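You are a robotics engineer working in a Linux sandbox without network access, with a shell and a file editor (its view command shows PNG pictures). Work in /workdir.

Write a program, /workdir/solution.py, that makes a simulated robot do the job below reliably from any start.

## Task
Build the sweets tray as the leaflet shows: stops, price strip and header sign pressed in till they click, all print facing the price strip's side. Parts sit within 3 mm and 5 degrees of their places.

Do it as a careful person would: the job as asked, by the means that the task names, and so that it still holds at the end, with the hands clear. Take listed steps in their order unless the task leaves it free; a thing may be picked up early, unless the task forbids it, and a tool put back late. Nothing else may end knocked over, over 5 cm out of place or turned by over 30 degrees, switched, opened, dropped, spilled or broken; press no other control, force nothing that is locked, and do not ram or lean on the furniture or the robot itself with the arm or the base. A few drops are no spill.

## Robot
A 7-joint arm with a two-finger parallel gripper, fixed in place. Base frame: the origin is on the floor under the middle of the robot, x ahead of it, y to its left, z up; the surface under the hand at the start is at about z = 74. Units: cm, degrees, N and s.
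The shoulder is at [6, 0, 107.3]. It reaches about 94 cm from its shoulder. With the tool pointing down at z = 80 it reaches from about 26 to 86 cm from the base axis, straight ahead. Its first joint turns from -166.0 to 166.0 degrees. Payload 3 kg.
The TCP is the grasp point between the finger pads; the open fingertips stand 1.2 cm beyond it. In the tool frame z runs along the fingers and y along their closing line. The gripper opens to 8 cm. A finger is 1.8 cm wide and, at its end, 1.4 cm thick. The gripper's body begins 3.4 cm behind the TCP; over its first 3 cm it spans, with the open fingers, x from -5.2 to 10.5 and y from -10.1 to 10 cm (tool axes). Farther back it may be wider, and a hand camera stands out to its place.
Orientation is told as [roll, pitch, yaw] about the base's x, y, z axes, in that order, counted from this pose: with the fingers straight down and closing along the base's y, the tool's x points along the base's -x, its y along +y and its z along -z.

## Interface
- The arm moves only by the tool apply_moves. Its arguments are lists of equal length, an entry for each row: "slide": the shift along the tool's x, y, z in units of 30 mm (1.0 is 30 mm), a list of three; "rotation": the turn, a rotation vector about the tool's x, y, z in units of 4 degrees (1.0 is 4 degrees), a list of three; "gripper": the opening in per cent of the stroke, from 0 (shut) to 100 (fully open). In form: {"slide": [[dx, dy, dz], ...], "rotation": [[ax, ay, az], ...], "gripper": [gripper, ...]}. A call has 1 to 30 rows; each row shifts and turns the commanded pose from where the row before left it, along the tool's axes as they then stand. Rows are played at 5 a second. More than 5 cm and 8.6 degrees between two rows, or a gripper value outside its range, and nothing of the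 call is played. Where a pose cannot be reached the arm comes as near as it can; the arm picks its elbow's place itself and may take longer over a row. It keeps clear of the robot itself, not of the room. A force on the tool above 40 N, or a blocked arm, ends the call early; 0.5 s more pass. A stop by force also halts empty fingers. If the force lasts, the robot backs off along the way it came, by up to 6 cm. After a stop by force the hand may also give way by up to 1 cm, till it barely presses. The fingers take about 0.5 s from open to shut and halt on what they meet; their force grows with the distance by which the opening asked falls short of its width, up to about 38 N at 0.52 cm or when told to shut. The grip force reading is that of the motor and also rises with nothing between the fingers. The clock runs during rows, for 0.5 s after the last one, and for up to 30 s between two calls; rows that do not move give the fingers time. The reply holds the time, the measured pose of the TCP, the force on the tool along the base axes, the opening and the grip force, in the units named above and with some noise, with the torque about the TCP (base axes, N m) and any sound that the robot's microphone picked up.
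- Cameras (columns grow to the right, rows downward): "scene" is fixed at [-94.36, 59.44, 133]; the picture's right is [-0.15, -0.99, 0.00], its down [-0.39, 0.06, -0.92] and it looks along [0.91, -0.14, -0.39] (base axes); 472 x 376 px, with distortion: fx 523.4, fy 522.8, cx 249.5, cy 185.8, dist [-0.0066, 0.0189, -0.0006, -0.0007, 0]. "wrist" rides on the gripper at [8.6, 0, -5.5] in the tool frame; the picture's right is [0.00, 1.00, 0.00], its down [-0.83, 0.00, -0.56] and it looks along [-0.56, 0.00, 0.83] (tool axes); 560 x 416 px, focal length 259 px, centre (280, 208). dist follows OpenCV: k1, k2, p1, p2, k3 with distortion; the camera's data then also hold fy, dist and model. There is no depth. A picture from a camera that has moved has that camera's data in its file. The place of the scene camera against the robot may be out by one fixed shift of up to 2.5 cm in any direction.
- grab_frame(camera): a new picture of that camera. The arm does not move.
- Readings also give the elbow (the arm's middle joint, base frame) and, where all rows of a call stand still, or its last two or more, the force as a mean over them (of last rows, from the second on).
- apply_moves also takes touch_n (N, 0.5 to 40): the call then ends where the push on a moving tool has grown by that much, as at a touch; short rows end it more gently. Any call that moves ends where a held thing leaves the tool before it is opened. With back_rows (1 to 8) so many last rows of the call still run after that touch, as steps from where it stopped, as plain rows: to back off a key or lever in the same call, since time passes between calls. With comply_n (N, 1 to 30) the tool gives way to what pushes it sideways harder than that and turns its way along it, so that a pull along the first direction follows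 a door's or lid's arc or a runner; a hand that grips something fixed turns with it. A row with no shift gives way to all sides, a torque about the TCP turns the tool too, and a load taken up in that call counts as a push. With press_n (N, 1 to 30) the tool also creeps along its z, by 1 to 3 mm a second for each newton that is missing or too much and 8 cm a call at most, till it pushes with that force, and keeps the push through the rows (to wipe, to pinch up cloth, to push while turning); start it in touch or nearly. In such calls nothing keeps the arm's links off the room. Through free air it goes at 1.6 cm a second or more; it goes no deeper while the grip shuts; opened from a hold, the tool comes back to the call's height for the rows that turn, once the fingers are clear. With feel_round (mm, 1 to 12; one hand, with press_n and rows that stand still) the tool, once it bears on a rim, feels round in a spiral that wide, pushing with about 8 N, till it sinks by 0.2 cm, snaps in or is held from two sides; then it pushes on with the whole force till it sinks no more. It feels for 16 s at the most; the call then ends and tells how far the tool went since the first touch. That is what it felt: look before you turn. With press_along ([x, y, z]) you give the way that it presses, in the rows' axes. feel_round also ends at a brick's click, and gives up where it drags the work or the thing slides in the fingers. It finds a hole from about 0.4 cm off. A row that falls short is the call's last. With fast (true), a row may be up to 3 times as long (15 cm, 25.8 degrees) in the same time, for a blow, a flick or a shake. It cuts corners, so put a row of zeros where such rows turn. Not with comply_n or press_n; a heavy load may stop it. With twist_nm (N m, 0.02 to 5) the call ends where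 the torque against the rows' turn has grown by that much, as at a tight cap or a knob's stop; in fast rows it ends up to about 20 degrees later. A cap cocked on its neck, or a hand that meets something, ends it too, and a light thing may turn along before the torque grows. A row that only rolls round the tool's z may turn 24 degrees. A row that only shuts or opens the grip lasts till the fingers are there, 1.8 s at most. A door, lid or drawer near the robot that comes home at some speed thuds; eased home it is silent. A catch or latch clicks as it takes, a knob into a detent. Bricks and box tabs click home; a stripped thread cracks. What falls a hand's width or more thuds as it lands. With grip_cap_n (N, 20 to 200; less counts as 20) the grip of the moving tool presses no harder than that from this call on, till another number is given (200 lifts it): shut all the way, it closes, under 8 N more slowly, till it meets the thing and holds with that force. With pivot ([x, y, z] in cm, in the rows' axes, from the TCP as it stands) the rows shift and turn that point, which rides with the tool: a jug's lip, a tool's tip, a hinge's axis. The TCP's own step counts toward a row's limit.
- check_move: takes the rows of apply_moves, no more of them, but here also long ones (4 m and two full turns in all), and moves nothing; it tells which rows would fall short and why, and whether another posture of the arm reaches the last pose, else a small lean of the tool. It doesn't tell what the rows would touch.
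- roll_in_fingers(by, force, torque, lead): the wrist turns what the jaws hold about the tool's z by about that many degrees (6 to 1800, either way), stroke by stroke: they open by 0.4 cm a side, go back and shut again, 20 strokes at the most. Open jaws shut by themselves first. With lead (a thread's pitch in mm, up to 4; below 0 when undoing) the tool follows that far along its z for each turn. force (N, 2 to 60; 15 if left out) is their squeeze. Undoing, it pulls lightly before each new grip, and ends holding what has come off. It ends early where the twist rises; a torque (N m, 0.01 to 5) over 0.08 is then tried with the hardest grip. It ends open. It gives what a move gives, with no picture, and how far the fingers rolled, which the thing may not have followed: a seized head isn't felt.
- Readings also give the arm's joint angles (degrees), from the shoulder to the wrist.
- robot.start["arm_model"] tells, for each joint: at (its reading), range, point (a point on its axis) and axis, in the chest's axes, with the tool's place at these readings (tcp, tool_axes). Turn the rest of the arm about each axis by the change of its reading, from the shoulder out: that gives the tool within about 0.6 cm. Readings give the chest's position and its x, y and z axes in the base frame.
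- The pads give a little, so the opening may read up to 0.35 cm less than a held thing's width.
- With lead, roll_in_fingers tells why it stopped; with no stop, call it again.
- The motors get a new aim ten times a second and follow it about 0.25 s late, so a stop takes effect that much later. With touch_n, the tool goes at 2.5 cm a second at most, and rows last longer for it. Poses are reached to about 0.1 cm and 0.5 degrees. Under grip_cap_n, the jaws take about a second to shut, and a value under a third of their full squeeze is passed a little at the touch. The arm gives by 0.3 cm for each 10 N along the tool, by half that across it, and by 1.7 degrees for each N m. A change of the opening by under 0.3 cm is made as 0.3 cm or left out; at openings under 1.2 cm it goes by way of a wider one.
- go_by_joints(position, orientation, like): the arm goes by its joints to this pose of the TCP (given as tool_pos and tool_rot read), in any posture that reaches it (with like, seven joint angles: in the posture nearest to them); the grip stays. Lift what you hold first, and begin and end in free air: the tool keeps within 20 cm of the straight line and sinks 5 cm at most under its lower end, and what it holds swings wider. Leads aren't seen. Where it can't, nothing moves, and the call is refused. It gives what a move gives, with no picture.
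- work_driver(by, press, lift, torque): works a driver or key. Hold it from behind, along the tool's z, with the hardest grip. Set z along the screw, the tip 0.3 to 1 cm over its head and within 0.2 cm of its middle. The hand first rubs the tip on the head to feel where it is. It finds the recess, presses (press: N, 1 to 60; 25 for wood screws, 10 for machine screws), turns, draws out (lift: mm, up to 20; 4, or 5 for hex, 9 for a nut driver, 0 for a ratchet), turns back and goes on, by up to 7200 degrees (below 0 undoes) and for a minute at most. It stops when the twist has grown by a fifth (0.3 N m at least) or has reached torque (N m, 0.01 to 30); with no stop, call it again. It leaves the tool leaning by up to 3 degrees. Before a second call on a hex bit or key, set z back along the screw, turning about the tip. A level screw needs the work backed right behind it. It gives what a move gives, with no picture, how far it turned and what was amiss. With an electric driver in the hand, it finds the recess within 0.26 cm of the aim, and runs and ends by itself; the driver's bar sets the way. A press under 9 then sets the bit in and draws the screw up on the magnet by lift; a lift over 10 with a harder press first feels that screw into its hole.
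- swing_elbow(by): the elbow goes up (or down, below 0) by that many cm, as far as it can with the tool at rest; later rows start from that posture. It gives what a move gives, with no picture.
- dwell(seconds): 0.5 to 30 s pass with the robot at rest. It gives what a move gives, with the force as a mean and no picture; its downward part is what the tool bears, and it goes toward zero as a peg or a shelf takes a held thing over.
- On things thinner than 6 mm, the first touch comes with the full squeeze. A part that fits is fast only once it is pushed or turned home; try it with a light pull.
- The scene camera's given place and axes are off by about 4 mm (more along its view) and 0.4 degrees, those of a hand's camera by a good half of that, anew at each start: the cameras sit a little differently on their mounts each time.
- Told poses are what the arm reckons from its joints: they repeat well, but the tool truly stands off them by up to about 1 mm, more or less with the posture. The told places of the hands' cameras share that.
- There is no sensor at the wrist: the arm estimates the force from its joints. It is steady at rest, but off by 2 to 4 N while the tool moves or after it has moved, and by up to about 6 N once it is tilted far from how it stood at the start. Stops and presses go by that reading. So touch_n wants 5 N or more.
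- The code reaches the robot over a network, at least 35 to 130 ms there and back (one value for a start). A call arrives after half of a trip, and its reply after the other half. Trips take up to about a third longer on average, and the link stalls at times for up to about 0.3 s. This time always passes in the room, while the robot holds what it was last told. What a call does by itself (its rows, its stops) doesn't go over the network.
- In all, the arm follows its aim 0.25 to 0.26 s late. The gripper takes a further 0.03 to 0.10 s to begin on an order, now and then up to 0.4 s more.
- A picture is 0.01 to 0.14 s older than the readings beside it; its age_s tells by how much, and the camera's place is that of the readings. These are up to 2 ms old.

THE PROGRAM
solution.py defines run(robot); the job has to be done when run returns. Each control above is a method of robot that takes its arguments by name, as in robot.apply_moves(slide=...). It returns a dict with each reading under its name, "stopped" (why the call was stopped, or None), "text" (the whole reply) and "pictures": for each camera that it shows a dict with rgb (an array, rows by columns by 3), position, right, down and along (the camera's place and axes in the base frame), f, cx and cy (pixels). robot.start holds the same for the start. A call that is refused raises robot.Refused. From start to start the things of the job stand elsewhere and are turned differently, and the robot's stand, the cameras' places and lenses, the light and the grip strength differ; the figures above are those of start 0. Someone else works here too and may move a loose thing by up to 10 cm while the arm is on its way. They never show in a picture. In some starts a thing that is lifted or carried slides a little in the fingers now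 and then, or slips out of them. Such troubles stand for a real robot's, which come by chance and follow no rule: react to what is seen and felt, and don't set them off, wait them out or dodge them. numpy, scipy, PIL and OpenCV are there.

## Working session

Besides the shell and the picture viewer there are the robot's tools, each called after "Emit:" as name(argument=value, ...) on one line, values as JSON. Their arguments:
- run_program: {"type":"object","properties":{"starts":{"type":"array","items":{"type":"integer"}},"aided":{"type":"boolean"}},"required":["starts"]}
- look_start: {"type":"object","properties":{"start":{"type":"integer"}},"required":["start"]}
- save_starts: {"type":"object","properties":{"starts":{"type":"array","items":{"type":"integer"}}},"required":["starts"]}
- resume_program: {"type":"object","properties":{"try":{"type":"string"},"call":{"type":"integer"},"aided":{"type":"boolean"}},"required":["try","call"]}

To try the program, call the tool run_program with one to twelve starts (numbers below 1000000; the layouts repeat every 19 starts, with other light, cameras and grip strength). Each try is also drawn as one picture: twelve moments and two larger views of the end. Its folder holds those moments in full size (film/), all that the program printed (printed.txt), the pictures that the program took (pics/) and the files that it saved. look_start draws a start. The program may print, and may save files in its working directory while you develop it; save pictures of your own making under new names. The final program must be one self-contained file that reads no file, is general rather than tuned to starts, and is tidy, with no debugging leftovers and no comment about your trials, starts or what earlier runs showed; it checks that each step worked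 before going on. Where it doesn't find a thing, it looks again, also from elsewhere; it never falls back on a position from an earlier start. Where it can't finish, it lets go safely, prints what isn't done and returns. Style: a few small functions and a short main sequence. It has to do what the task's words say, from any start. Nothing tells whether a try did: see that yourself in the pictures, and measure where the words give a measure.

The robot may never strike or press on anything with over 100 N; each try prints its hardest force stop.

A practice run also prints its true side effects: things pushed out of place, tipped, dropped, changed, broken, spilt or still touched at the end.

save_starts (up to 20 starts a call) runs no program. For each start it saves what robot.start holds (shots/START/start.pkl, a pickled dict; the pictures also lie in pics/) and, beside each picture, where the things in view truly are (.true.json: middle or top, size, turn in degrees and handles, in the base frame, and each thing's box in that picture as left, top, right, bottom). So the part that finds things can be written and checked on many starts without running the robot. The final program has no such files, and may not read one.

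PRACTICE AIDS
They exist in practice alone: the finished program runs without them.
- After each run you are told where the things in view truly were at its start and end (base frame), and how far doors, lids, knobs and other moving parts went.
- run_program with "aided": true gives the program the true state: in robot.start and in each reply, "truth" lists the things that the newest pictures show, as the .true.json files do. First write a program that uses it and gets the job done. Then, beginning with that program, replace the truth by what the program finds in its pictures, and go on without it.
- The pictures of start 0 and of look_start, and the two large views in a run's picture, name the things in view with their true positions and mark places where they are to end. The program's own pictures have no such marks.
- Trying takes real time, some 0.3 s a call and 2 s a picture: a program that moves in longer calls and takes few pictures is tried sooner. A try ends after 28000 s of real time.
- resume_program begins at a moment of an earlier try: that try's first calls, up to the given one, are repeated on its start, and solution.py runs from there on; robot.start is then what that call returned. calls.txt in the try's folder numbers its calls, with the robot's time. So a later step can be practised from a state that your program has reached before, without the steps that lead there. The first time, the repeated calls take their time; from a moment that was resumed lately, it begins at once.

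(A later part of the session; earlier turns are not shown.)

```bash
cd /workdir && cat src/b_wfind.py src/c_arm.py
```

```text
# ---------------------------------------------------------------- finding things

# Hues as (log red/green, log blue/green) against the table top, and the brightness bands of the greys.
HUES = [("wood", 0, 0), ("plain", -0.12, 0.22), ("blue", -0.35, 0.58), ("teal", -0.65, 0.27),
        ("green", -0.45, -0.14), ("green", -0.8, -0.28), ("yellow", 0.05, -0.5), ("yellow", 0.08, -1.2),
        ("orange", 0.32, -0.06), ("orange", 0.5, -0.45), ("orange", 0.68, -0.9), ("red", 0.7, 0.25),
        ("red", 1.2, 0.3), ("purple", 0.12, 0.8)]
GREYS = {"white": (-0.3, 9), "grey": (-1.1, 0.2), "black": (-9, -0.35)}
PAINTS = {"base": "white", "leaflet": "white", "header": "purple", "strip": "red", "narrow rail": "black",
          "wide rail": "grey", "pusher": "orange", "carton": "orange", "stop": "teal", "yellow tag": "yellow",
          "green tag": "green", "blue tag": "blue", "divider": "white"}
COUNTS = {"pusher": 3, "stop": 3, "divider": 4}
# Where a thing shows its paint, if not all over.
PATCHES = {"leaflet": Shape([block(42, 2, 0, 0.5, 0, 1.3)], step=0.8), "carton": Shape([block(20, 0.4, 7, 9.5)])}
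CELL, CORNER, GRID = 0.5, np.array([-30.0, -90.0]), (300, 400)


def tints(image):
    logs = np.log(image.clip(0) + 8)
    return np.stack([logs[..., 0] - logs[..., 1], logs[..., 2] - logs[..., 1], logs.mean(-1)], -1)


def table_tint(views):
    """The tint of the wooden top, against which all colours are judged."""
    pixels, tint = np.concatenate([tints(view.image[::4, ::4]).reshape(-1, 3) for view in views]), [0.17, -0.3]
    for _ in range(4):
        tint = np.median(pixels[np.linalg.norm(pixels[:, :2] - tint[:2], axis=1) < 0.1], 0)
    return tint


def sort_paints(image, wood):
    """A mask of the picture for each paint."""
    red, blue, light = np.moveaxis(tints(image) - wood, -1, 0)
    nearest = np.argmin([(red - a) ** 2 + (blue - b) ** 2 for _, a, b in HUES], 0)
    masks = {name: np.isin(nearest, [k for k, hue in enumerate(HUES) if hue[0] == name]) for name, _, _ in HUES}
    masks.update({name: masks["plain"] & (light > low) & (light < high) for name, (low, high) in GREYS.items()})
    masks["black"] |= masks["wood"] & (light < -0.9)
    masks["any"] = masks["black"] | ~masks["wood"]
    return masks


def cells_of(points):
    index = ((points[..., :2] - CORNER) / CELL).round().astype(int).clip(0, np.array(GRID) - 1)
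    return index[..., 0], index[..., 1]


def explained(view, paint, known):
    """A mask of the picture where the hand or a known thing may account for that paint."""
    return view.covered([t for t in known if paint in (PAINTS[t.name], "any", *GREYS)], hand=True)


def votes(views, paint, known, heights):
    """For each cell over the table, the share of the pictures in which it lies before that paint."""
    tally = np.zeros((len(heights), *GRID, 2), np.float32)
    for view in views:
        taken = explained(view, paint, known)
        hit = view.paints[paint] & ~taken
        counts = np.dstack([hit, hit | ~(taken | view.covered(known))]).astype(np.float32)
        lens = np.c_[[view.focal, 0, 0], [0, view.focal, 0], np.r_[view.centre, 1]] @ inv(view.pose)[:3]
        for layer, height in zip(tally, heights):
            plane = np.array([[0, CELL, CORNER[0]], [CELL, 0, CORNER[1]], [0, 0, TABLE + height], [0, 0, 1]])
            layer += cv2.warpPerspective(counts, lens @ plane, GRID[::-1], flags=cv2.INTER_LINEAR | cv2.WARP_INVERSE_MAP)
    return tally[..., 0] / (tally[..., 1] + 0.4)


def table_top(views):
    """A mask of the cells that lie on the table."""
    wood = cv2.morphologyEx((votes(views, "wood", [], [0])[0] > 0.55).astype(np.uint8), cv2.MORPH_OPEN, np.ones((7, 7)))
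    outlines = [c for c in cv2.findContours(wood, cv2.RETR_EXTERNAL, cv2.CHAIN_APPROX_SIMPLE)[0] if cv2.contourArea(c) > 600]
    return cv2.fillConvexPoly(np.zeros(GRID, np.uint8), cv2.convexHull(np.concatenate(outlines)), 1) > 0


def stencil(shape, rest):
    """Points of a resting shape that should show its paint, points round it that should not, and their weights.

    The points round it lie below the table: they are looked up in a last layer, the least vote of each column.
    """
    random = np.random.default_rng(0)
    point, _, m, n = shape.edges.swapaxes(0, 1)
    inner = np.r_[point - 0.2 * unit(m + n), (shape.skin - 0.15 * shape.normals)[~shape.printed][::4]]
    inner = random.choice(apply(rest, inner[shape.distance(inner) < 0]), 160)
    wide = (apply(rest, shape.corners)[:, None] * [1, 1, 0] + disc(1.0, 0, 0, -CELL, 8)).reshape(-1, 3)
    ring = wide[ConvexHull(wide[:, :2]).vertices]
    outer = np.concatenate([spread(a, b, 0.3) for a, b in zip(ring, np.roll(ring, 1, 0))])
    return np.r_[inner, random.choice(outer, 100)], np.repeat([1 / 160, -0.7 / 100], [160, 100])


def rate(volume, points, weights, cells, yaws):
    """How well the stencil matches at each yaw in each of the cells."""
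    layer = np.floor(points[:, 2] / CELL).astype(int) % len(volume)
    scores = []
    for yaw in yaws:
        x, y = (apply(turn(Z, yaw), points)[:, :2] / CELL).round().astype(int).T
        index = (cells @ [GRID[1], 1])[:, None] + (layer * GRID[0] + x) * GRID[1] + y
        scores.append(volume.take(index, mode="clip") @ weights)
    return np.array(scores)


def peaks(volume, shape, rest):
    """The likeliest places of a resting shape in the votes, as (score, pose), each up to four ways round."""
    points, weights = stencil(shape, rest)
    stride = 1 if shape.radius < 15 else 2
    cells = np.argwhere(cv2.dilate(volume[:-1].max(0), np.ones((3, 3)))[::stride, ::stride] > 0.4) * stride
    rough, found = rate(volume, points[::2], weights[::2], cells, range(0, 360, 9)).max(0), []
    for _ in range(4):
        if len(cells) and rough.max() > 0.2:
            best = cells[rough.argmax()]
            rough[np.linalg.norm(cells - best, axis=1) < 8] = 0
            near, yaws = best + box(range(-5, 6), range(-5, 6), [0])[:, :2].astype(int), np.arange(0, 360, 2)
            scores = rate(volume, points, weights, near, yaws)
            left = scores.max(1)
            while left.max() > 0.75 * scores.max() > 0:
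                k = left.argmax()
                found.append((left[k], shift(CORNER + CELL * near[scores[k].argmax()], TABLE) @ turn(Z, yaws[k]) @ rest))
                left[np.abs((yaws - yaws[k] + 180) % 360 - 180) < 70] = -1
    return found


def resting_guesses(thing, views, known, area):
    """Likely poses of a thing that stands on the table or, if it is a stop, lies there."""
    patch = PATCHES.get(thing.name, thing.shape)
    rests = [np.eye(4)] + [rest for rest in patch.rests if thing.kind == "stop" and rest[2, 1] > 0.9]
    heights = np.arange(CELL / 2, patch.high[2] + 1, CELL)
    volume = votes(views, "any" if thing.riders else PAINTS[thing.name], known, heights)
    volume = np.concatenate([volume * area, volume.min(0, keepdims=True)])
    found = sorted((peak for rest in rests for peak in peaks(volume, patch, rest)), key=lambda peak: -peak[0])
    return [pose for score, pose in found[:24] if score > 0.75 * found[0][0]]


def overlap_meter(thing, views, known):
    """A function that tells, for many turns and middles of the thing, how much of its paint each accounts for."""
    shape, paint, maps = thing.shape, PAINTS[thing.name], []
    index = np.random.default_rng(0).choice(np.flatnonzero(~shape.printed), 100)
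    skin, normals = (shape.skin[index] - shape.middle).astype(np.float32), shape.normals[index].astype(np.float32)
    for view in views:
        alike = [t for t in known if PAINTS[t.name] == paint or {PAINTS[t.name], paint} <= set(GREYS)]
        gain = np.where(view.paints[paint], ~view.covered(alike, hand=True), -1).astype(np.float32)
        maps.append((np.pad(cv2.blur(gain, (3, 3))[::2, ::2], 1), np.pad(view.depth(known), 1)))

    def overlap(turns, middles):
        axes, middles = turns.as_matrix().astype(np.float32), middles.astype(np.float32)
        points = skin @ axes.swapaxes(1, 2) + middles[:, None]
        total = -len(views) * (points[..., 2] < TABLE - 0.2).sum(1).astype(float)
        for view, (gain, depth) in zip(views, maps):
            eye = view.pose.astype(np.float32)
            local = (points - eye[:3, 3]) @ eye[:3, :3]
            pixels = (local[..., :2] / local[..., 2:].clip(1) * view.focal + view.centre.astype(np.float32)) / 2 + 1.5
            at = tuple(pixels[..., 1 - k].astype(int).clip(0, size - 1) for k, size in enumerate(gain.shape))
            facing = (np.einsum("nd,ndk->nk", unit(eye[:3, 3] - middles), axes) @ normals.T).clip(0)
            total += (facing * gain[at] * (local[..., 2] < depth[at] + 0.3)).sum(1)
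        return total
    return overlap


def tumbled_guesses(thing, views, known, area):
    """Likely poses of a part that may lie anyhow: random ones, bred till they cover its paint in the pictures."""
    random, overlap = np.random.default_rng(len(known)), overlap_meter(thing, views, known)
    volume = votes(views, PAINTS[thing.name], known, np.arange(0.5, 11)) * area
    layer, *cell = np.unravel_index(random.choice(volume.size, 24000, p=unit_sum(volume.ravel() ** 4.0)), volume.shape)
    middles = np.c_[CORNER + CELL * np.transpose(cell), TABLE + 0.5 + layer]
    turns = Rotation.from_quat(random.normal(size=(len(middles), 4)))
    best = np.argsort(-overlap(turns, middles))[:160]
    turns, middles = turns[best], middles[best]
    for scale in np.geomspace(1.5, 0.12, 14):
        parent = np.repeat(np.arange(len(middles)), 30)
        noise = random.normal(size=(len(parent), 6)) * (random.random((len(parent), 6)) < 0.5) * scale
        noise[::30] = 0
        arms = np.hypot(*(np.roll(thing.shape.high - thing.shape.low, k) / 2 for k in (1, 2)))
        turns, middles = turns[parent] * Rotation.from_rotvec(noise[:, 3:] / arms), middles[parent] + turns[parent].apply(noise[:, :3])
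        scores = overlap(turns, middles).reshape(-1, 30)
        best = (30 * np.arange(len(scores)) + scores.argmax(1))[np.argsort(-scores.max(1))[:int(0.88 * len(scores))]]
        turns, middles = turns[best], middles[best]
    poses = []
    for rotation, middle in zip(turns, middles):
        pose = shift(middle) @ turn(rotation.as_rotvec(degrees=True)) @ shift(-thing.shape.middle)
        if all(np.greater(apart(pose, other), (0.8, 12)).any() for other in poses):
            poses.append(pose)
    return poses[:14]


def unit_sum(weights):
    return (weights + 1e-12) / (weights + 1e-12).sum()


def flips(shape, pose):
    """The pose turned half round each of the shape's axes."""
    return [pose @ about(shape.middle, turn(axis, 180)) for axis in (X, Y, Z)]


def evidence(thing, views, scene):
    """The shares of the thing's faces and edges that the pictures bear out, and of the edges that match to a pixel.

    For the second share the edges are judged for each of the thing's axes apart, and the worst counts.
    """
    painted, exact, lines, scene = [[0]], [[0]], np.zeros((2, 3)), scene + thing.group
    for view, part in itertools.product(views, thing.group):
        index = view.edges(part, scene)
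        points, faces = view.faces(part, scene)
        if len(index) > 3 and len(faces) > 3:
            column, row = view.project(points).round().astype(int).T
            own, shaded = (view.paints[paint][row, column] for paint in (PAINTS[part.name], "black"))
            painted.append(np.where(shaded & ~own, 0.5, own != part.shape.printed[faces]))
            _, slope, offset, contrast = view.measure(part, index, 0.25)
            slack = np.maximum(0.8, 0.08 * np.linalg.norm(slope, axis=1))
            match, close = ((contrast / 10).clip(0, 1) * np.exp(-0.5 * (offset / width) ** 2) for width in (slack, 0.9))
            lines += np.array([match, np.ones(len(match))]) @ (unit(slope) @ thing.pose[:3, :3]) ** 2
            exact.append(close)
    by_axis = (lines[0] + lines[0].sum() / (lines[1].sum() + 1)) / (lines[1] + 1)
    return np.concatenate(painted).mean(), by_axis.min(), np.concatenate(exact).mean()


def stands_out(thing, views, scene):
    """The share of the pixels round the thing that are not of its paint."""
    rim = []
    for view in views:
        inner = cv2.dilate(view.covered(thing.group).astype(np.uint8), np.ones((3, 3)))
        ring = (cv2.dilate(inner, np.ones((7, 7))) > inner) & ~explained(view, PAINTS[thing.name], scene)
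        rim.append(~view.paints[PAINTS[thing.name]][ring])
    return np.concatenate(rim + [[False, True]]).mean()


def showing(thing, view, scene):
    """How well a picture shows the thing: the share of it in plain sight, less with distance."""
    share = np.mean([len(view.edges(part, scene)) / len(part.shape.edges) for part in thing.group[:3]])
    return share * 30 / max(20, np.linalg.norm(view.pose[:3, 3] - thing.middle))


Fit = collections.namedtuple("Fit", "score paint edges exact pose")


def fit(thing, pose, views, scene, give, reaches=REACHES, frame=None):
    """Tries the thing in a pose: aligns it to the pictures that show it best, and judges the outcome."""
    before = pose if thing.pose is None else thing.pose
    thing.put(pose)
    if len(views) > 5:
        views = sorted(views, key=lambda view: -showing(thing, view, scene))[:5]
    align([thing], views, scene, give, reaches, frame)
    paint, edges, exact = evidence(thing, views, scene)
    outcome = Fit(paint + edges + stands_out(thing, views, scene), paint, edges, exact, thing.pose)
    thing.put(before)
    return outcome


def best_of(fits):
    return max(fits, key=lambda outcome: outcome.score, default=None)


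def borne_out(outcome):
    return outcome.paint + outcome.edges > 1.0 and outcome.edges > 0.45


def gap_to(things, shape, pose):
    """How far a shape in this pose stays from the things (below zero: it reaches into one)."""
    return min([t.shape.distance(apply(inv(t.pose) @ pose, shape.cloud)).min() for t in things], default=99)


def gap_to_table(shape, pose):
    return apply(pose, shape.corners)[:, 2].min() - TABLE


def settled(shape, pose):
    """The nearest pose in which the shape rests on the bare table."""
    rest = max(shape.rests, key=lambda rest: rest[2, :3] @ pose[2, :3])
    level = turn(Rotation.align_vectors([Z], [pose[:3, :3] @ rest[2, :3]])[0].as_rotvec(degrees=True))
    pose = about(apply(pose, shape.middle), level) @ pose
    return shift(0, 0, -gap_to_table(shape, pose)) @ pose


def detect(thing, views, known, area, hints=None):
    """Looks in an area for the thing, apart from the known ones. Gives its best fit, or None.

    With hints, a list of poses that are worth a try, it may lie anyhow.
    """
    reaches = REACHES * (2.6 if thing.name in PATCHES or thing.riders else 1.3)
    fits = [fit(thing, pose, views, known, ON_TABLE, reaches) for pose in resting_guesses(thing, views, known, area)]
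    if hints is not None:
        fits += [fit(thing, pose, views, known, NUDGED) for pose in hints]
        free = [fit(thing, pose, views, known, FREE) for pose in hints + tumbled_guesses(thing, views, known, area)]
        free = [fit(thing, f.pose, views, known, FREE) for f in sorted(free, key=lambda f: -f.score)[:5]]
        free += [fit(thing, pose, views, known, FREE) for pose in flips(thing.shape, best_of(free).pose)]
        for outcome in free:
            flat = settled(thing.shape, outcome.pose)
            if np.less(apart(flat, outcome.pose), (1.0, 15)).all():
                fits.append(fit(thing, flat, views, known, ON_TABLE))
            if gap_to(known, thing.shape, outcome.pose) < 0.6 and gap_to_table(thing.shape, outcome.pose) > -0.4:
                fits.append(outcome._replace(score=outcome.score - 0.1))
        fits = [outcome for outcome in fits if gap_to(known, thing.shape, outcome.pose) > -0.4]
    best = best_of(f for f in fits if thing.name in PATCHES or f.paint > 0.55 and f.edges > 0.22)
    log('  detect', thing.name, len(fits), best and np.array(best[:3]))  #dev
    return best


# ---------------------------------------------------------------- the arm

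DOWN = np.diag([-1.0, 1.0, -1.0, 1.0])
SHOULDER = np.array([6.0, 0.0, 0.0])
TOUCH, FIRM = 7, 15
STRIDE = 1.5


def pose_from(place):
    """The tool's pose at (bearing, radius, height, lean, side lean, spin) round the shoulder."""
    bearing, radius, height, lean, side_lean, spin = place
    return (shift(SHOULDER) @ turn(Z, bearing) @ shift(radius, 0, height)
            @ turn([side_lean, -lean, 0]) @ turn(Z, spin) @ DOWN)


def place_from(poses):
    """The reverse of pose_from, with the spin in the range of the last joint."""
    x, y, height = np.moveaxis(poses[..., :3, 3] - SHOULDER, -1, 0)
    bearing = np.arctan2(y, x)
    rest = Rotation.from_rotvec(-bearing[..., None] * Z) * Rotation.from_matrix((poses @ DOWN)[..., :3, :3])
    _, _, qz, qw = np.moveaxis(rest.as_quat(), -1, 0)
    spin = (np.degrees(2 * np.arctan2(qz, qw)) + 135) % 360 - 135
    swing = (rest * Rotation.from_rotvec(-spin[..., None] * Z, degrees=True)).as_rotvec(degrees=True)
    return np.stack([np.degrees(bearing), np.hypot(x, y), height, -swing[..., 1], swing[..., 0], spin], -1)


def line(a, b, step=1.0):
    """Poses along the straight way from a to b, without a."""
    distance, angle = apart(a, b)
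    count = int(max(distance, angle / 2) / step) + 1
    return [shift((b - a)[:3, 3] * k / count) @ a @ turn(rotvec(inv(a) @ b), k / count)
            for k in range(1, count + 1)]


def sweep(a, b, inward):
    """Poses along the way round the shoulder from a to b, bent inward by so many cm."""
    start, end = place_from(a), place_from(b)
    change = np.abs(end - start)
    length = max(np.hypot(change[0] * 1.3, change[1] + 2.5 * abs(inward)), change[[0, 3, 4, 5]].sum() / 2)
    return np.array([pose_from(start + (end - start) * part - [0, inward * np.sin(np.pi * part), 0, 0, 0, 0])
                     for part in np.linspace(0, 1, int(length / STRIDE) + 2)])


class Joints:
    """The arm's kinematics, for many poses at once."""

    def __init__(self, start):
        model, chest = start["arm_model"], np.array(start["chest position"])
        self.zero, self.points = np.array(model["at"]), np.array(model["point"]) + chest
        self.axes, (self.low, self.high) = unit(np.array(model["axis"])), np.array(model["range"]).T
        self.tool = shift(model["tcp"] + chest)
        self.tool[:3, :3] = Rotation.from_matrix(np.array(model["tool_axes"]).T).as_matrix()

    def forward(self, angles):
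        """The tool's poses, and a point on each joint's axis and its direction."""
        chain, points, axes = np.tile(np.eye(4), (len(angles), 1, 1)), [], []
        for point, axis, change in zip(self.points, self.axes, (angles - self.zero).T):
            points.append(chain[:, :3, :3] @ point + chain[:, :3, 3])
            axes.append(chain[:, :3, :3] @ axis)
            link = np.tile(np.eye(4), (len(angles), 1, 1))
            link[:, :3, :3] = Rotation.from_rotvec(change[:, None] * axis, degrees=True).as_matrix()
            link[:, :3, 3] = point - link[:, :3, :3] @ point
            chain = chain @ link
        return chain @ self.tool, np.stack(points, 1), np.stack(axes, 1)

    def solve(self, poses):
        """Joint angles with the elbow up, and whether they reach the poses."""
        bearing, radius, _, _, _, spin = place_from(poses).T
        angles = np.tile([0.0, 20.0, 0.0, 110.0, 0.0, 45.0, 0.0], (len(poses), 1))
        angles[:, 0], angles[:, 3], angles[:, 6] = bearing, 190 - 1.6 * radius, -spin
        weights = np.array([1, 1, 0.3, 1, 1, 1, 1])
        for _ in range(16):
            tool, points, axes = self.forward(angles)
            error = np.c_[(poses - tool)[:, :3, 3] / 30, np.radians(rotvec(poses @ inv(tool)))]
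            jacobian = np.concatenate([np.cross(axes, tool[:, None, :3, 3] - points) / 30, axes], 2) * weights[:, None]
            gram = jacobian.swapaxes(1, 2) @ jacobian + 1e-3 * np.eye(6)
            step = np.degrees(jacobian @ np.linalg.solve(gram, error[..., None]))[..., 0] * weights
            angles += step / np.maximum(1, np.abs(step).max(1, keepdims=True) / 25)
        return angles, np.abs(error).max(1) < 2e-3

    def slack(self, poses):
        """By how many degrees each pose stays clear of the joints' limits and of a flat wrist or elbow."""
        angles, reached = self.solve(np.array(poses))
        low = np.maximum(self.low + 3, [-999, -999, -999, 30, -120, 8, -999])
        high = np.minimum(self.high - 3, [999, 999, 999, 999, 120, 999, 999])
        return np.where(reached, np.minimum(angles - low, high - angles).min(1), -99)


class Arm:
    """Plays tool poses as rows and keeps the newest readings."""

    def __init__(self, robot):
        self.robot, self.reading, self.opening, self.clicks = robot, robot.start, 8.0, 0

    @property
    def pose(self):
        pose = shift(self.reading["tool_pos"])
        pose[:3, :3] = Rotation.from_euler("xyz", self.reading["tool_rot"], degrees=True).as_matrix()
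        return pose @ DOWN

    @property
    def width(self):
        return self.reading["width"]

    def call(self, control, **arguments):
        try:
            self.reading = getattr(self.robot, control)(**arguments)
        except self.robot.Refused as refusal:
            raise Trouble(f"{control} was refused: {refusal}")
        self.clicks += any(sound in self.reading["text"].partition("heard")[2] for sound in ("snap", "click"))

    def play(self, poses, **options):
        """Runs through the poses, a row for each. Tells why it stopped early, if it did."""
        steps = [inv(a) @ b for a, b in zip([self.pose] + poses, poses)]
        for first in range(0, len(steps), 30):
            rows = steps[first:first + 30]
            self.call("apply_moves", slide=[(row[:3, 3] / 3).tolist() for row in rows],
                      rotation=[(rotvec(row) / 4).tolist() for row in rows],
                      gripper=[float(np.clip(self.opening / 8 * 100, 0, 100))] * len(rows), **options)
            if self.reading["stopped"]:
                return self.reading["stopped"]
        return None

    def follow(self, poses, pace=4.0, **options):
        """Follows a close-set way at up to pace cm a row, with a soft start and end."""
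        poses = [self.pose] + poses
        gaps = [apart(a, b) for a, b in zip(poses, poses[1:])]
        run = np.cumsum([0] + [max(distance / pace, angle / 7.5) + 1e-6 for distance, angle in gaps])
        speeds = np.minimum(1, 0.4 * np.arange(1, int(run[-1] + 3) + 1))
        marks = np.cumsum(np.minimum(speeds, speeds[::-1]))
        rows = []
        for index in np.interp(marks * run[-1] / marks[-1], run, np.arange(len(run))):
            k = min(int(index), len(poses) - 2)
            a, b, part = poses[k], poses[k + 1], index - k
            rows.append(shift((b - a)[:3, 3] * part) @ a @ turn(rotvec(inv(a) @ b), part))
        return self.play(rows + rows[-1:], **options)

    def go(self, goal, pace=2.0, **options):
        return self.follow(line(self.pose, goal), pace, **options)

    def lift(self, height, pace=2.0, **options):
        return self.go(shift(0, 0, height) @ self.pose, pace, **options)

    def feel(self, waypoints, pace=0.5, touch=TOUCH):
        """Feels its way through the poses, with a rest at each. Tells whether it met something."""
        rows = [row for a, b in zip([self.pose] + waypoints, waypoints) for row in line(a, b, pace) + [b]]
        return bool(self.play(rows, touch_n=touch))

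    def lower(self, goal, *onward, **options):
        """Gets exactly above the goal, then feels its way down to it and onward."""
        return self.feel([shift(0, 0, (self.pose - goal)[2, 3]) @ goal, goal, *onward], **options)

    def aim(self, goal, point):
        """Goes to the goal; what the wrist then still lacks of its turn is made up for at a point of the tool."""
        for _ in range(3):
            if abs(rotvec(goal @ inv(self.pose))[2]) > 0.22:
                self.play([goal] * 2)
        return shift(apply(goal, point) - apply(self.pose, point)) @ self.pose

    def feel_round(self):
        """Searches for a slot with the held part, which bears on its rim."""
        self.play([self.pose] * 4, press_n=FIRM, feel_round=3, press_along=(-self.pose[2, :3]).tolist())
        log('  feel round', self.reading['contact_force'], self.reading['text'].split('\n')[12:])  #dev

    def ease(self):
        """Takes a downward push off the tool."""
        if self.reading["contact_force"][2] > TOUCH:
            self.lift(0.03 * self.reading["contact_force"][2], 0.3)

    def grip(self, opening):
        self.opening = opening
        self.play([self.pose] * 3)

    def raise_elbow(self):
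        """Undoes the sideways drift of the elbow."""
        if abs(self.reading["joint angles"][2]) > 15:
            self.call("swing_elbow", by=20)
```

```bash
cd /workdir && cat src/d_plan.py src/e_bench.py
```

```text
# ---------------------------------------------------------------- grips and room for the hand

TIP = box((-0.95, 0.95), (0, 1.4), (-0.45, 1.22))
STEM = np.r_[box((-0.95, 0.95), (0, 1.4), [-0.45]), box((-1.05, 1.05), (0, 2.55), (-2.2, -3.5))]
CAMERA = np.array([[x, y, z] for x, z in ((9.56, -4.9), (10.96, -6.9), (7.5, -6.2), (9.0, -8.6)) for y in (-2, 2)])
BODY = Shape([np.r_[box((-2.0, 2.0), (-9.4, 9.4), [-3.4]), box((-2.3, 2.3), (-10.1, 10.1), [-4.3]),
                    box((-3.2, 3.2), (-10.3, 10.3), (-7, -10.5))],
              CAMERA, box((0, 9), (-1.2, 1.2), (-7, -9)), box((-5.3, 0), (-2.5, 2.5), (-4.5, -10.5)),
              np.r_[disc(5.2, 0, 0, -10.5), disc(5.6, 0, 0, -26)]], step=2.0)
JAW = Shape([TIP, STEM], step=1.0)
PAD = box(np.linspace(-0.9, 0.9, 10), [0], np.linspace(-0.5, 1.2, 10))
BACK = shift(0, 0, -6.5)


def mirrored(places, axis):
    return np.unique(np.r_[places, np.multiply(places, 1 - 2 * axis)] + 0.0, axis=0)


# Where each part can be pinched: the closing axis, the width there, and places for the TCP.
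PINCHES = {
    "wide rail": [(Y, 4.1, mirrored(box((2.2, 4.8, 9.2, 11.9), [0], (1.6, 2.0, -0.3)), X)),
                  (Z, 1.58, mirrored(box((2.2, 11.9), (-1.5, 1.5), [0.79]), X))],
    "narrow rail": [(Y, 2.0, mirrored(box((2.2, 4.8, 9.2, 11.9), [0], (2.0, -0.3)), X)),
                    (Z, 1.58, mirrored(box((2.2, 11.9), (-0.9, 0.9), [0.79]), X))],
    "strip": [(Y, 2.2, mirrored(box((0, 3.5, 7, 12.1), [0], (2.1, 2.35, -0.2)), X)),
              (Z, 1.78, mirrored(box((3.5, 11.9), (-0.8, 0.8), [0.89]), X))],
    "pusher": [(Y, 0.54, box((-1, 0, 1), [3.0], [5.15])), (X, 3.95, box([0], [3.0], (3.2, 4.6))),
               (X, 2.4, np.r_[box([0], (-5.3, -3, -1, 5.6), [1.9]), box([0], (-5.3, 0), [0.5])]),
               (Z, 1.7, box((-0.8, 0.8), (-3.5, -0.5), [0.85]))],
    "divider": [(X, 0.3, mirrored(box([0], (0, 2, 4, 5.4), (4.2, 5.3)), Y)),
                (Z, 0.8, box((-1.93, -1.65, 1.65, 1.93), (-3.3, 0, 3.3), [0.4]))],
    "stop": [(Y, 0.33, box((-1.5, 0, 1.5), [0], [3.6])),
             (X, 5.0, mirrored([[0, 1.33, 3.2], [0, 0.87, 1.0], [0, 1.12, 1.0], [0, 1.26, 2.2], [0, 0, 3.3]], Y))],
    "tag": [(X, 4.6, box([0], (-1.1, 0, 1.1), (0.6, 1.8, 3.2))), (Y, 1.2, box((-1.3, 0, 1.3), [0], (0.6, 1.8, 3.0))),
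            (Z, 3.6, box((-1.2, 0, 1.2), (-1.1, 1.1), [1.8]))],
    "header": [(Y, 0.42, np.r_[box((-5, -2.5, 0, 2.5, 5), [0], [9.4]), box((-5.3, 5.3), [0], (4.5, 7))]),
               (Z, 1.4, box((-4.8, 0, 4.8), (-1.85, -1.55, 1.55, 1.85), [0.7]))],
}
SYMMETRIC = ("narrow rail", "divider", "stop", "strip")
SQUARE = (0, 0)
SKEWS = [(side * spin, side * tip) for side in (-1, 1) for spin, tip in ((11, 0), (22, 0), (0, 12), (0, 22), (18, 18))]
NEVER = 1e3
Grips = collections.namedtuple("Grips", "poses widths weakness")
Move = collections.namedtuple("Move", "cost thing grip skew goal")


def fingers_gap(points, opening):
    """How far points in the tool's frame lie from the fingers."""
    return JAW.distance(np.c_[points[:, 0], np.abs(points[:, 1]) - opening / 2, points[:, 2]]).min(initial=9)


def list_grips(kind):
    """All grips on a kind of part: the tool's poses in the part's frame, the widths, and costs for a weak hold."""
    shape, grips = SHAPES[kind], []
    for axis, width, places in PINCHES[kind]:
        across = turn(np.cross(Y, axis), 90) @ DOWN
        for place, angle in itertools.product(places, range(-176 + 10 * int(axis[2]), 180, 16)):
            for pose in (shift(place) @ turn(axis, angle) @ across @ turn(Z, flip) for flip in (0, 180)):
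                pads = [shape.distance(apply(pose, PAD + side * (width / 2 - 0.05) * Y)) < 0 for side in (-1, 1)]
                touch, points = min(pad.mean() for pad in pads), apply(inv(pose), shape.cloud)
                if touch > 0.025 and fingers_gap(points, width + 0.2) > 0.03 and BODY.distance(points).min() > 0.5:
                    lever = np.linalg.norm(((place - shape.middle) * (1 - axis))[:2])
                    grips.append((pose, width, 0.3 / np.sqrt(touch) + 0.2 * lever))
    return Grips(*map(np.array, zip(*grips)))


def skewed(tools, skew):
    """The tool poses turned about their TCPs by two angles: round the vertical, and along their closing lines."""
    turned, axes = tools.copy(), skew[0] * Z + skew[1] * unit(np.cross(Z, tools[..., :3, 1]))
    turned[..., :3, :3] = Rotation.from_rotvec(axes, degrees=True).as_matrix() @ tools[..., :3, :3]
    return turned


def cloud_of(things):
    return np.concatenate([apply(thing.pose, thing.shape.cloud) for thing in things] + [np.zeros((0, 3))])


def near(points, centre, reach):
    return points[((points - centre) ** 2).sum(1) < reach ** 2]


def heights_of(tools, openings):
    """How high the fingers and the hand's body stay above the table at these tool poses."""
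    up, level = tools[:, 2, :3], tools[:, 2, 3] - TABLE
    fingers = (np.c_[up[:, 0], -np.abs(up[:, 1]), up[:, 2]] @ JAW.corners.T).min(1) - np.abs(up[:, 1]) * openings / 2
    return level + fingers, level + (up @ BODY.corners.T).min(1)


def gaps_at(tool, opening, obstacles):
    """How far the fingers and the hand's body stay from the obstacles at a tool pose."""
    points = apply(inv(tool), obstacles)
    points = points[((points > BODY.low - 2) & (points < np.r_[BODY.high[:2], 1.3] + 2)).all(1)]
    return fingers_gap(near(points, 0, opening / 2 + 6), opening), BODY.distance(points).min(initial=9)


def covered_up(shape, pose, obstacles, depth=0.2):
    """Whether an obstacle is in the way of a part that rises from this pose."""
    points = near(obstacles, apply(pose, shape.middle), shape.radius + 5)
    return any(shape.distance(apply(inv(pose), points - rise * Z)).min(initial=9) < -depth for rise in (0.7, 1.5, 3, 5))


def least_opening(width, skew=SQUARE):
    return np.clip(width + (0.6 if skew == SQUARE else 3.2), 1.3, 8.0)


def terrain(obstacles, margin):
    """The height of the table and the obstacles on it over each cell, widened by the margin."""
    heights = np.full(GRID, TABLE, np.float32)
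    np.maximum.at(heights, cells_of(obstacles), obstacles[:, 2])
    return cv2.dilate(heights, cv2.getStructuringElement(cv2.MORPH_ELLIPSE, (2 * round(margin / CELL) + 1,) * 2))


class Planner:
    """Chooses grips that suit both ends of a move, and ways between them."""

    def __init__(self, joints):
        self.joints = joints
        self.grips = {kind: list_grips(kind) for kind in PINCHES}

    def costs(self, tools, openings, obstacles):
        """What each tool pose costs: its lean, and want of room and of reach; NEVER if it cannot be."""
        costs, openings = np.full(len(tools), NEVER), np.broadcast_to(openings, len(tools))
        lean, tilt = np.degrees(np.arccos(np.clip(-tools[:, 2, 2], -1, 1))), np.abs(tools[:, 2, 1])
        fingers, body = heights_of(tools, openings)
        index = np.flatnonzero((lean < 70) & (tilt < 0.75) & (fingers > 0.08) & (body > 0.35))
        if len(index):
            passed = np.r_[tools[index], shift(0, 0, 9) @ tools[index], tools[index] @ BACK]
            slack = self.joints.slack(passed).reshape(3, -1).min(0)
            for k, slack in zip(index[slack > 0], slack[slack > 0]):
                points = near(obstacles, tools[k, :3, 3], 30)
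                beside, above = gaps_at(tools[k], openings[k], points)
                if beside > 0.08 and above > 0.35 and min(gaps_at(tools[k] @ BACK, openings[k], points)) > 0.08:
                    costs[k] = (lean[k] / 25 + max(0, 15 - slack) / 8 + 4 * max(0, 0.7 - beside) + max(0, 1.5 - above))
        return costs

    def grip_costs(self, thing, pose, others, skew=SQUARE):
        """What each grip costs on the thing in this pose. Fingers that come askew turn the part as they shut."""
        grips, obstacles = self.grips[thing.kind], cloud_of(others + [thing] * any(skew))
        if covered_up(thing.shape, pose, cloud_of(t for t in others if not t.seated and t.name != "base")):
            return np.full(len(grips.poses), NEVER)
        tools = skewed(pose @ grips.poses, skew)
        costs = self.costs(tools, least_opening(grips.widths, skew), obstacles) + grips.weakness + np.hypot(*skew) / 10
        for k in np.flatnonzero(costs < NEVER) if any(skew) else ():
            turned = tools[k] @ inv(grips.poses[k])
            if gap_to_table(thing.shape, turned) < -0.25 or covered_up(thing.shape, turned, cloud_of(others), -0.2):
                costs[k] = NEVER
        return costs

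    def first_move(self, thing, goals, stages, others, skews=(SQUARE,)):
        """The first move of the cheapest way to one of the goals, by the stages if need be."""
        picks = np.array([self.grip_costs(thing, thing.pose, others, skew) for skew in skews])
        if picks.min() >= NEVER or not goals:
            return Move(NEVER, thing, None, SQUARE, None)
        table = np.array([self.grip_costs(thing, pose, others) for pose in goals + stages])
        hops = np.array([(row + table).min(1) + 3 for row in table])
        rest = np.where(np.arange(len(table)) < len(goals), 0, NEVER)
        for _ in range(3):
            rest = np.minimum(rest, (hops + rest).min(1))
        total = picks.min(0) + table + rest[:, None] + 3
        goal, grip = np.unravel_index(total.argmin(), total.shape)
        return Move(total.min(), thing, grip, skews[picks[:, grip].argmin()], (goals + stages)[goal])

    def drag_for(self, thing, others, table):
        """A pose of the shut fingertips on a low face of the part, and a shift towards more room and reach."""
        shape, obstacles = thing.shape, cloud_of(others)
        tops = apply(thing.pose, shape.skin[shape.normals @ thing.pose[2, :3] > 0.9])
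        under = apply(inv(thing.pose), tops[:, None] + disc(0.5, 0, 0, -0.12, 6))
        tops = tops[(tops[:, 2] < TABLE + 2.2) & (shape.distance(under).max(1) < 0)]
        if not len(tops):
            return None
        tops, bearing = tops[::len(tops) // 40 + 1], place_from(shift(thing.middle) @ DOWN)[0]
        hands = np.array([pose_from([bearing, 0, 0, lean, 0, spin]) for lean in (0, 16, 32, 45) for spin in (0, 90, 180, -90)])
        tips = np.r_[TIP, TIP * [1, -1, 1]] @ hands[:, :3, :3].swapaxes(1, 2)
        hands[:, :3, 3] = [-tip[tip[:, 2] < tip[:, 2].min() + 0.1].mean(0) for tip in tips]
        tools = np.array([shift(top + 0.4 * Z) @ hand for top in tops for hand in hands])
        costs = self.costs(tools, 0, cloud_of(others + [thing]))
        costs += np.repeat(np.linalg.norm(tops - thing.middle, axis=1), len(hands))
        tool, drags = tools[costs.argmin()], []
        for offset in disc(5, 0, 0, 0, 12) if costs.min() < NEVER else ():
            goal = shift(offset) @ thing.pose
            gaps = [shape.distance(apply(inv(shift(offset * part) @ thing.pose), obstacles)).min() for part in (0, 0.3, 0.6, 1)]
            if (min(gaps) > min(gaps[0], 0.5) - 0.1 and table[cells_of(disc(4, *(thing.middle + offset)))].all()
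                    and self.costs((shift(offset) @ tool)[None], 0, obstacles)[0] < NEVER):
                strain = abs(place_from(shift(offset + thing.middle) @ DOWN)[1] - 55) ** 2 / 100
                drags.append((min(self.grip_costs(thing, goal, others).min(), 15) + strain - min(gaps[-1], 5), offset))
        return (shift(0, 0, -0.4) @ tool, min(drags, key=lambda drag: drag[0])[1]) if drags else None

    def way(self, start, goal, opening, obstacles, table, load=None):
        """A free way round the shoulder that ends as low over the goal as is safe.

        A load, given by its points in the tool's frame, is kept low and over bare table where it can be.
        """
        margin, floor, slope, sag = (2.2, TABLE + 13, 0.2, 0) if load is None else (2.0, TABLE, 0.7, 1.2)
        ground, jaw = terrain(obstacles, margin), JAW.cloud + opening / 2 * Y
        carried = np.r_[jaw, jaw * [1, -1, 1]] if load is None else np.r_[jaw, jaw * [1, -1, 1], load]
        ways = []
        for inward in (0, 7, -7, 14, -14, 22):
            tools = sweep(start, goal, inward)
            needs = []
            for points in (carried, BODY.cloud):
                points = points @ tools[:, :3, :3].swapaxes(1, 2) + tools[:, None, :3, 3] * [1, 1, 0]
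                needs.append((ground[cells_of(points)] - points[..., 2]).max(1) + margin)
            need = np.max(needs, 0)
            end = max(need[-1], goal[2, 3])
            need[0], need[-1] = max(need[0], start[2, 3]), end
            need[1:-1] = need[1:-1].clip(floor) + sag
            run = np.abs(np.subtract.outer(*[np.arange(len(tools))] * 2)) * STRIDE
            tools[:, 2, 3] = (need - slope * (run - 2.5).clip(0)).max(1)
            cost = len(tools) + 0.15 * (tools[:, 2, 3] - TABLE).sum()
            if load is not None:
                below = cells_of(tools[:, :3, :3] @ load.mean(0) + tools[:, :3, 3])
                cost += (terrain(obstacles, 4)[below] > TABLE).sum() + 8 * (~table[below]).sum()
            ways.append((cost, tools, shift(0, 0, end - goal[2, 3]) @ goal))
        for _, tools, end in sorted(ways, key=lambda way: way[0]):
            if self.joints.slack(np.r_[tools[1::2], [end]]).min() > -1:
                return line(start, tools[0]), list(tools[1:]), line(tools[-1], end)
        raise Trouble("no free way for the hand")


# ---------------------------------------------------------------- keeping track of the table

# The leaflet's steps: for each part its name, its seat's x and y on the base, and its height over the deck.
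STEPS = [
    [("wide rail", 0, WIDE_Y, 0), ("narrow rail", 0, NARROW_Y, 0)],
    [("pusher", x, LANE_Y, 0) for x in LANES],
    [("divider", x, LANE_Y, 0) for x in WALLS],
    [("stop", x, STOP_Y, 0.5) for x in LANES],
    [("strip", 0, STRIP_Y, 0)],
    [(f"{colour} tag", x, STRIP_Y, 0.8) for colour, x in zip(("yellow", "green", "blue"), LANES)],
    [("header", 0, HEADER_Y, 0.15)],
]
PLACES = sum(STEPS, [])
CLICKING = ("stop", "strip", "header")
POINTS = np.moveaxis(np.indices(GRID), 0, -1) * CELL + CORNER
RADII = np.linalg.norm(POINTS - SHOULDER[:2], axis=-1)


def within(radius, point):
    """A mask of the cells round a point."""
    return np.linalg.norm(POINTS - point[:2], axis=-1) < radius


def seats_of(place):
    """The poses on the base that fill a place."""
    name, x, y, height = place
    return [shift(x, y, DECK + height) @ turn(Z, angle) for angle in ((0, 180) if name in SYMMETRIC else (0,))]


def along_table(thing, pose):
    """The pose nearest to the given one that the thing can get to by sliding and turning on the table."""
    slide = (apply(pose, thing.shape.middle) - thing.middle) * [1, 1, 0]
    return shift(slide) @ about(thing.middle, turn(Z, rotvec(pose @ inv(thing.pose))[2])) @ thing.pose


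class Bench:
    """Knows where the things are, and keeps that up to date with the hand camera."""

    def __init__(self, robot):
        self.arm, self.planner = Arm(robot), Planner(Joints(robot.start))
        self.lost = [Thing(name) for name in PAINTS for _ in range(COUNTS.get(name, 1))]
        self.base, self.loose, self.sought, self.table = self.lost[0], [], set(), None
        self.held = self.hold = self.first_hold = self.sure = None

    def things(self, *but):
        return [thing for thing in self.base.group * (self.base not in self.lost) + self.loose if thing not in but]

    def obstacles(self):
        """Points of all things, also of lost ones where they were last."""
        return cloud_of(self.things() + [part for t in self.lost if t.pose is not None for part in t.group])

    def open(self, places):
        return [place for place in places if place not in [part.seated for part in self.base.riders]]

    def seat(self, thing, place, seat):
        self.forget(thing)
        self.base.riders[thing], thing.seated, thing.pose = seat, place, self.base.pose @ seat

    def forget(self, thing):
        self.lost, self.loose = ([other for other in group if other is not thing] for group in (self.lost, self.loose))
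        self.base.riders.pop(thing, None)
        self.sought.discard(thing)
        thing.seated = None

    def lose(self, thing):
        log('LOST', thing.name)  #dev
        self.forget(thing)
        self.lost.append(thing)

    def found(self, thing, pose):
        """Notes where a thing is; a part that sits in an open seat counts as seated."""
        self.forget(thing)
        thing.put(pose)
        self.loose += [thing] * (thing is not self.base)
        for place, seat in self.open_seats(thing):
            if np.less(apart(self.base.pose @ seat, pose), (0.35, 4)).all():
                self.seat(thing, place, seat)
        log('  found', thing.name, told(thing), thing.seated, wrong(thing))  #dev

    def open_seats(self, thing):
        places = self.open(PLACES) if self.base not in self.lost else []
        return [(place, seat) for place in places if place[0] == thing.name for seat in seats_of(place)]

    def travel(self, goal):
        """Brings the hand to the goal, or as low over it as is safe."""
        load = self.held and apply(self.hold, self.held.shape.cloud[::2])
        up, across, down = self.planner.way(self.arm.pose, goal, self.arm.opening, self.obstacles(), self.table, load)
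        log('travel', np.round(place_from(goal)), 'top', round(max(p[2, 3] for p in across) - TABLE, 1), 'end', round(down[-1][2, 3] - goal[2, 3], 1))  #dev
        for poses, pace in ((up, 2.5), (across, 3.5 if self.held else 4.8), (down, 2.5)):
            if np.greater(apart(self.arm.pose, poses[-1]), (0.6, 1.5)).any() and self.arm.follow(poses, pace):
                raise Trouble("the arm was stopped on its way")
        self.arm.raise_elbow()
        if np.greater(apart(self.arm.pose, down[-1]), (1.0, 3)).any():
            raise Trouble("the arm did not get to its pose")

    def snap(self):
        self.arm.call("grab_frame", camera="wrist")
        view = View(self.arm.reading["pictures"]["wrist"], self.arm.pose, self.arm.width)
        keep(self, self.arm.reading, view)  #dev
        return view

    def visit(self, places):
        """Takes a picture from each of the places (bearing, radius, height, spin) that the hand can get to."""
        views = []
        for bearing, radius, height, spin in places:
            goal = pose_from([bearing, radius, height, 0, 0, spin])
            if self.planner.joints.slack([goal])[0] > 0:
                self.travel(goal)
                views.append(self.snap())
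        return views

    def overview(self, bearings):
        bearings = sorted(bearings, reverse=bool(place_from(self.arm.pose)[0] > np.mean(bearings)))
        return self.visit([(b, 36, 112, 0) for b in bearings] + [(b, 58, 110, 0) for b in bearings[::-1]])

    def circle(self, point, height):
        """Pictures of a point from four sides."""
        bearing, radius = place_from(shift(point) @ DOWN)[:2]
        spins = sorted((-80, 0, 80, 170), reverse=bool(place_from(self.arm.pose)[5] > 45))
        return self.visit([(bearing, np.clip(radius - 2, 34, 76 - 0.3 * (height - 88)), height, spin) for spin in spins])

    def detect(self, thing, views, area, tumbled=True, strict=False):
        """Looks for a lost thing in the pictures."""
        hints = [self.base.pose @ seat for _, seat in self.open_seats(thing)] + [thing.pose] * (thing.pose is not None)
        area = area & self.table & ((RADII < 100) | (thing.name == "carton"))
        best = detect(thing, views, self.things(thing), area, hints if tumbled and thing.kind in PINCHES else None)
        if best and (borne_out(best) or not strict):
            self.found(thing, best.pose)

    def survey(self):
        """Finds the things and calibrates the camera on them. Parts that are still in doubt then count as lost."""
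        views = self.overview(range(-40, 86, 25))
        View.wood = table_tint(views)
        self.table = table_top(views)
        for thing in self.lost[:]:
            self.detect(thing, views, True, tumbled=False)
        if self.base not in self.lost:
            views += self.circle(self.base.middle, 96)
        parts = [thing for thing in self.things() if thing.name not in PATCHES]
        align(parts, views, self.things(), ON_TABLE, np.r_[REACHES, REACHES[3:]], calibrate=True)
        log('mount', View.mount[:3, 3], rotvec(View.mount))  #dev
        for thing in parts:
            if not borne_out(fit(thing, thing.pose, views, self.things(thing), NUDGED)):
                self.lose(thing)

    def inspect(self, thing):
        """Finds out from close by, and from all sides, just how a part lies."""
        self.lose(thing)
        views = self.circle(thing.middle, thing.middle[2] + 13)
        self.track(views)
        self.detect(thing, views, within(thing.shape.radius + 4, thing.middle), strict=True)

    def search(self, needed):
        """Looks for the parts that are newly lost or needed now: round where each was last, then everywhere."""
        for thing in [t for t in self.lost if t.name in needed or t.name not in PATCHES and t not in self.sought]:
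            for wide in (False, True):
                if thing in self.lost and (wide or thing.pose is not None):
                    views = self.overview(range(-78, 123, 25)) if wide else self.circle(thing.middle, 102)
                    self.track(views)
                    self.detect(thing, views, wide or within(25, thing.middle))
                    if thing in self.loose:
                        self.inspect(thing)
            self.sought.update([thing] * (thing in self.lost))

    def track(self, views, wanted=None):
        """Updates the things that show well in the pictures; those that are gone count as lost."""
        for thing in self.things(*self.base.riders):
            scene = self.things(thing) + [self.held] * bool(self.held)
            good = [view for view in views if showing(thing, view, scene + [thing]) > (0.06 if thing is wanted else 0.25)]
            if good and thing.name not in PATCHES:
                outcome = fit(thing, thing.pose, good, scene, NUDGED)
                if thing is self.base:
                    steady = fit(thing, thing.pose, good, scene, UNTURNED, REACHES[3:])
                    outcome = steady if steady.edges > outcome.edges - 0.1 else outcome
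                note(thing, outcome, showing(thing, good[0], scene + [thing]), thing is wanted)  #dev
                if borne_out(outcome):
                    thing.put(along_table(thing, outcome.pose))
                elif thing is wanted or outcome.paint + outcome.edges < 0.8:
                    self.lose(thing)

    def watch_load(self, view):
        """Fits the held part to the picture, and looks further if it seems to have slid or swung in the fingers."""
        tool, scene, held = self.arm.pose, self.things(), self.held

        def attempt(drop, angle=None):
            start = shift(0, 0, -drop) @ tool @ self.first_hold
            if angle is not None:
                points = apply(start, held.shape.cloud)
                pinched = points[np.linalg.norm(apply(inv(tool), points)[:, ::2], axis=1).argmin()]
                start = about(pinched, turn(tool[:3, 1], angle)) @ start
            outcome = fit(held, start, [view], scene, IN_HAND if angle is None else SLIPPED, REACHES[2:], tool)
            doubt = 0.05 * (drop > 0) if angle is None else 0.17
            return outcome._replace(score=outcome.exact + outcome.score / 8 - doubt)

        best = first = attempt(0)
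        if best.score < 1.1:
            best = best_of([best] + [attempt(drop) for drop in np.arange(0.2, 3, 0.2)])
        if best.score < 0.9:
            angles = np.arange(-8, 9) * 20 / max(held.shape.radius, 4)
            best = best_of([best] + [attempt(drop, angle) for drop in (0, 0.6, 1.2) for angle in angles])
        log('  in hand', offset(tool @ self.first_hold, best.pose, tool), np.array(first[:4]), ('SLID', np.array(best[:4])) if best is not first else '', 'w', self.arm.width, wrong(held, best.pose))  #dev
        held.pose, self.hold, self.sure = best.pose, inv(tool) @ best.pose, best.score > 0.62
        if best is not first:
            self.first_hold = self.hold

    def look(self, wanted=None):
        """Takes a picture and updates what it shows, also how the held part sits in the hand."""
        view = self.snap()
        if self.held and self.arm.width < 0.1:
            raise Trouble(f"the {self.held.name} slipped out")
        if self.held:
            self.watch_load(view)
        self.track([view], wanted)
        if wanted in self.lost:
            raise Trouble(f"the {wanted.name} is not where it was")
        return view

    def check(self, part, views):
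        """Whether the pictures show a seated part in its seat, and the right way round."""
        outcome, turned = (fit(part, part.pose @ turn(Z, angle), views, self.things(part), NUDGED) for angle in (0, 180))
        log('  check', part.name, offset(part.pose, outcome.pose, part.pose), np.array(outcome[:3]), np.array(turned[:3]))  #dev
        backwards = part.name not in SYMMETRIC and turned.paint > outcome.paint + 0.1 and turned.edges > outcome.edges - 0.08
        return borne_out(outcome) and np.less(apart(outcome.pose, part.pose), (0.3, 4)).all() and not backwards

    def stages(self, thing, rests):
        """Poses at free spots of the table in which the part could be set down."""
        free = np.ones(GRID, np.uint8)
        free[cells_of(self.obstacles())] = 0
        inside = cv2.distanceTransform(self.table.astype(np.uint8), cv2.DIST_L2, 3) * CELL
        room = np.minimum(cv2.distanceTransform(free, cv2.DIST_L2, 3) * CELL, 2 * (inside - 2)) - thing.shape.radius
        merit = (np.minimum(room, 11) - 0.3 * np.maximum(np.abs(RADII - 58) - 10, 0)
                 - 0.06 * np.linalg.norm(POINTS - thing.middle[:2], axis=-1))
        merit[(room < 1.5) | (np.abs(RADII - 56) > 18)] = -NEVER
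        poses = []
        for _ in range(2):
            if merit.max() > -NEVER:
                spot = POINTS[np.unravel_index(merit.argmax(), GRID)]
                merit[within(20, spot)] = -NEVER
                poses += [shift(spot, TABLE) @ turn(Z, yaw) @ rest for yaw in range(0, 360, 45) for rest in rests]
        return poses
```

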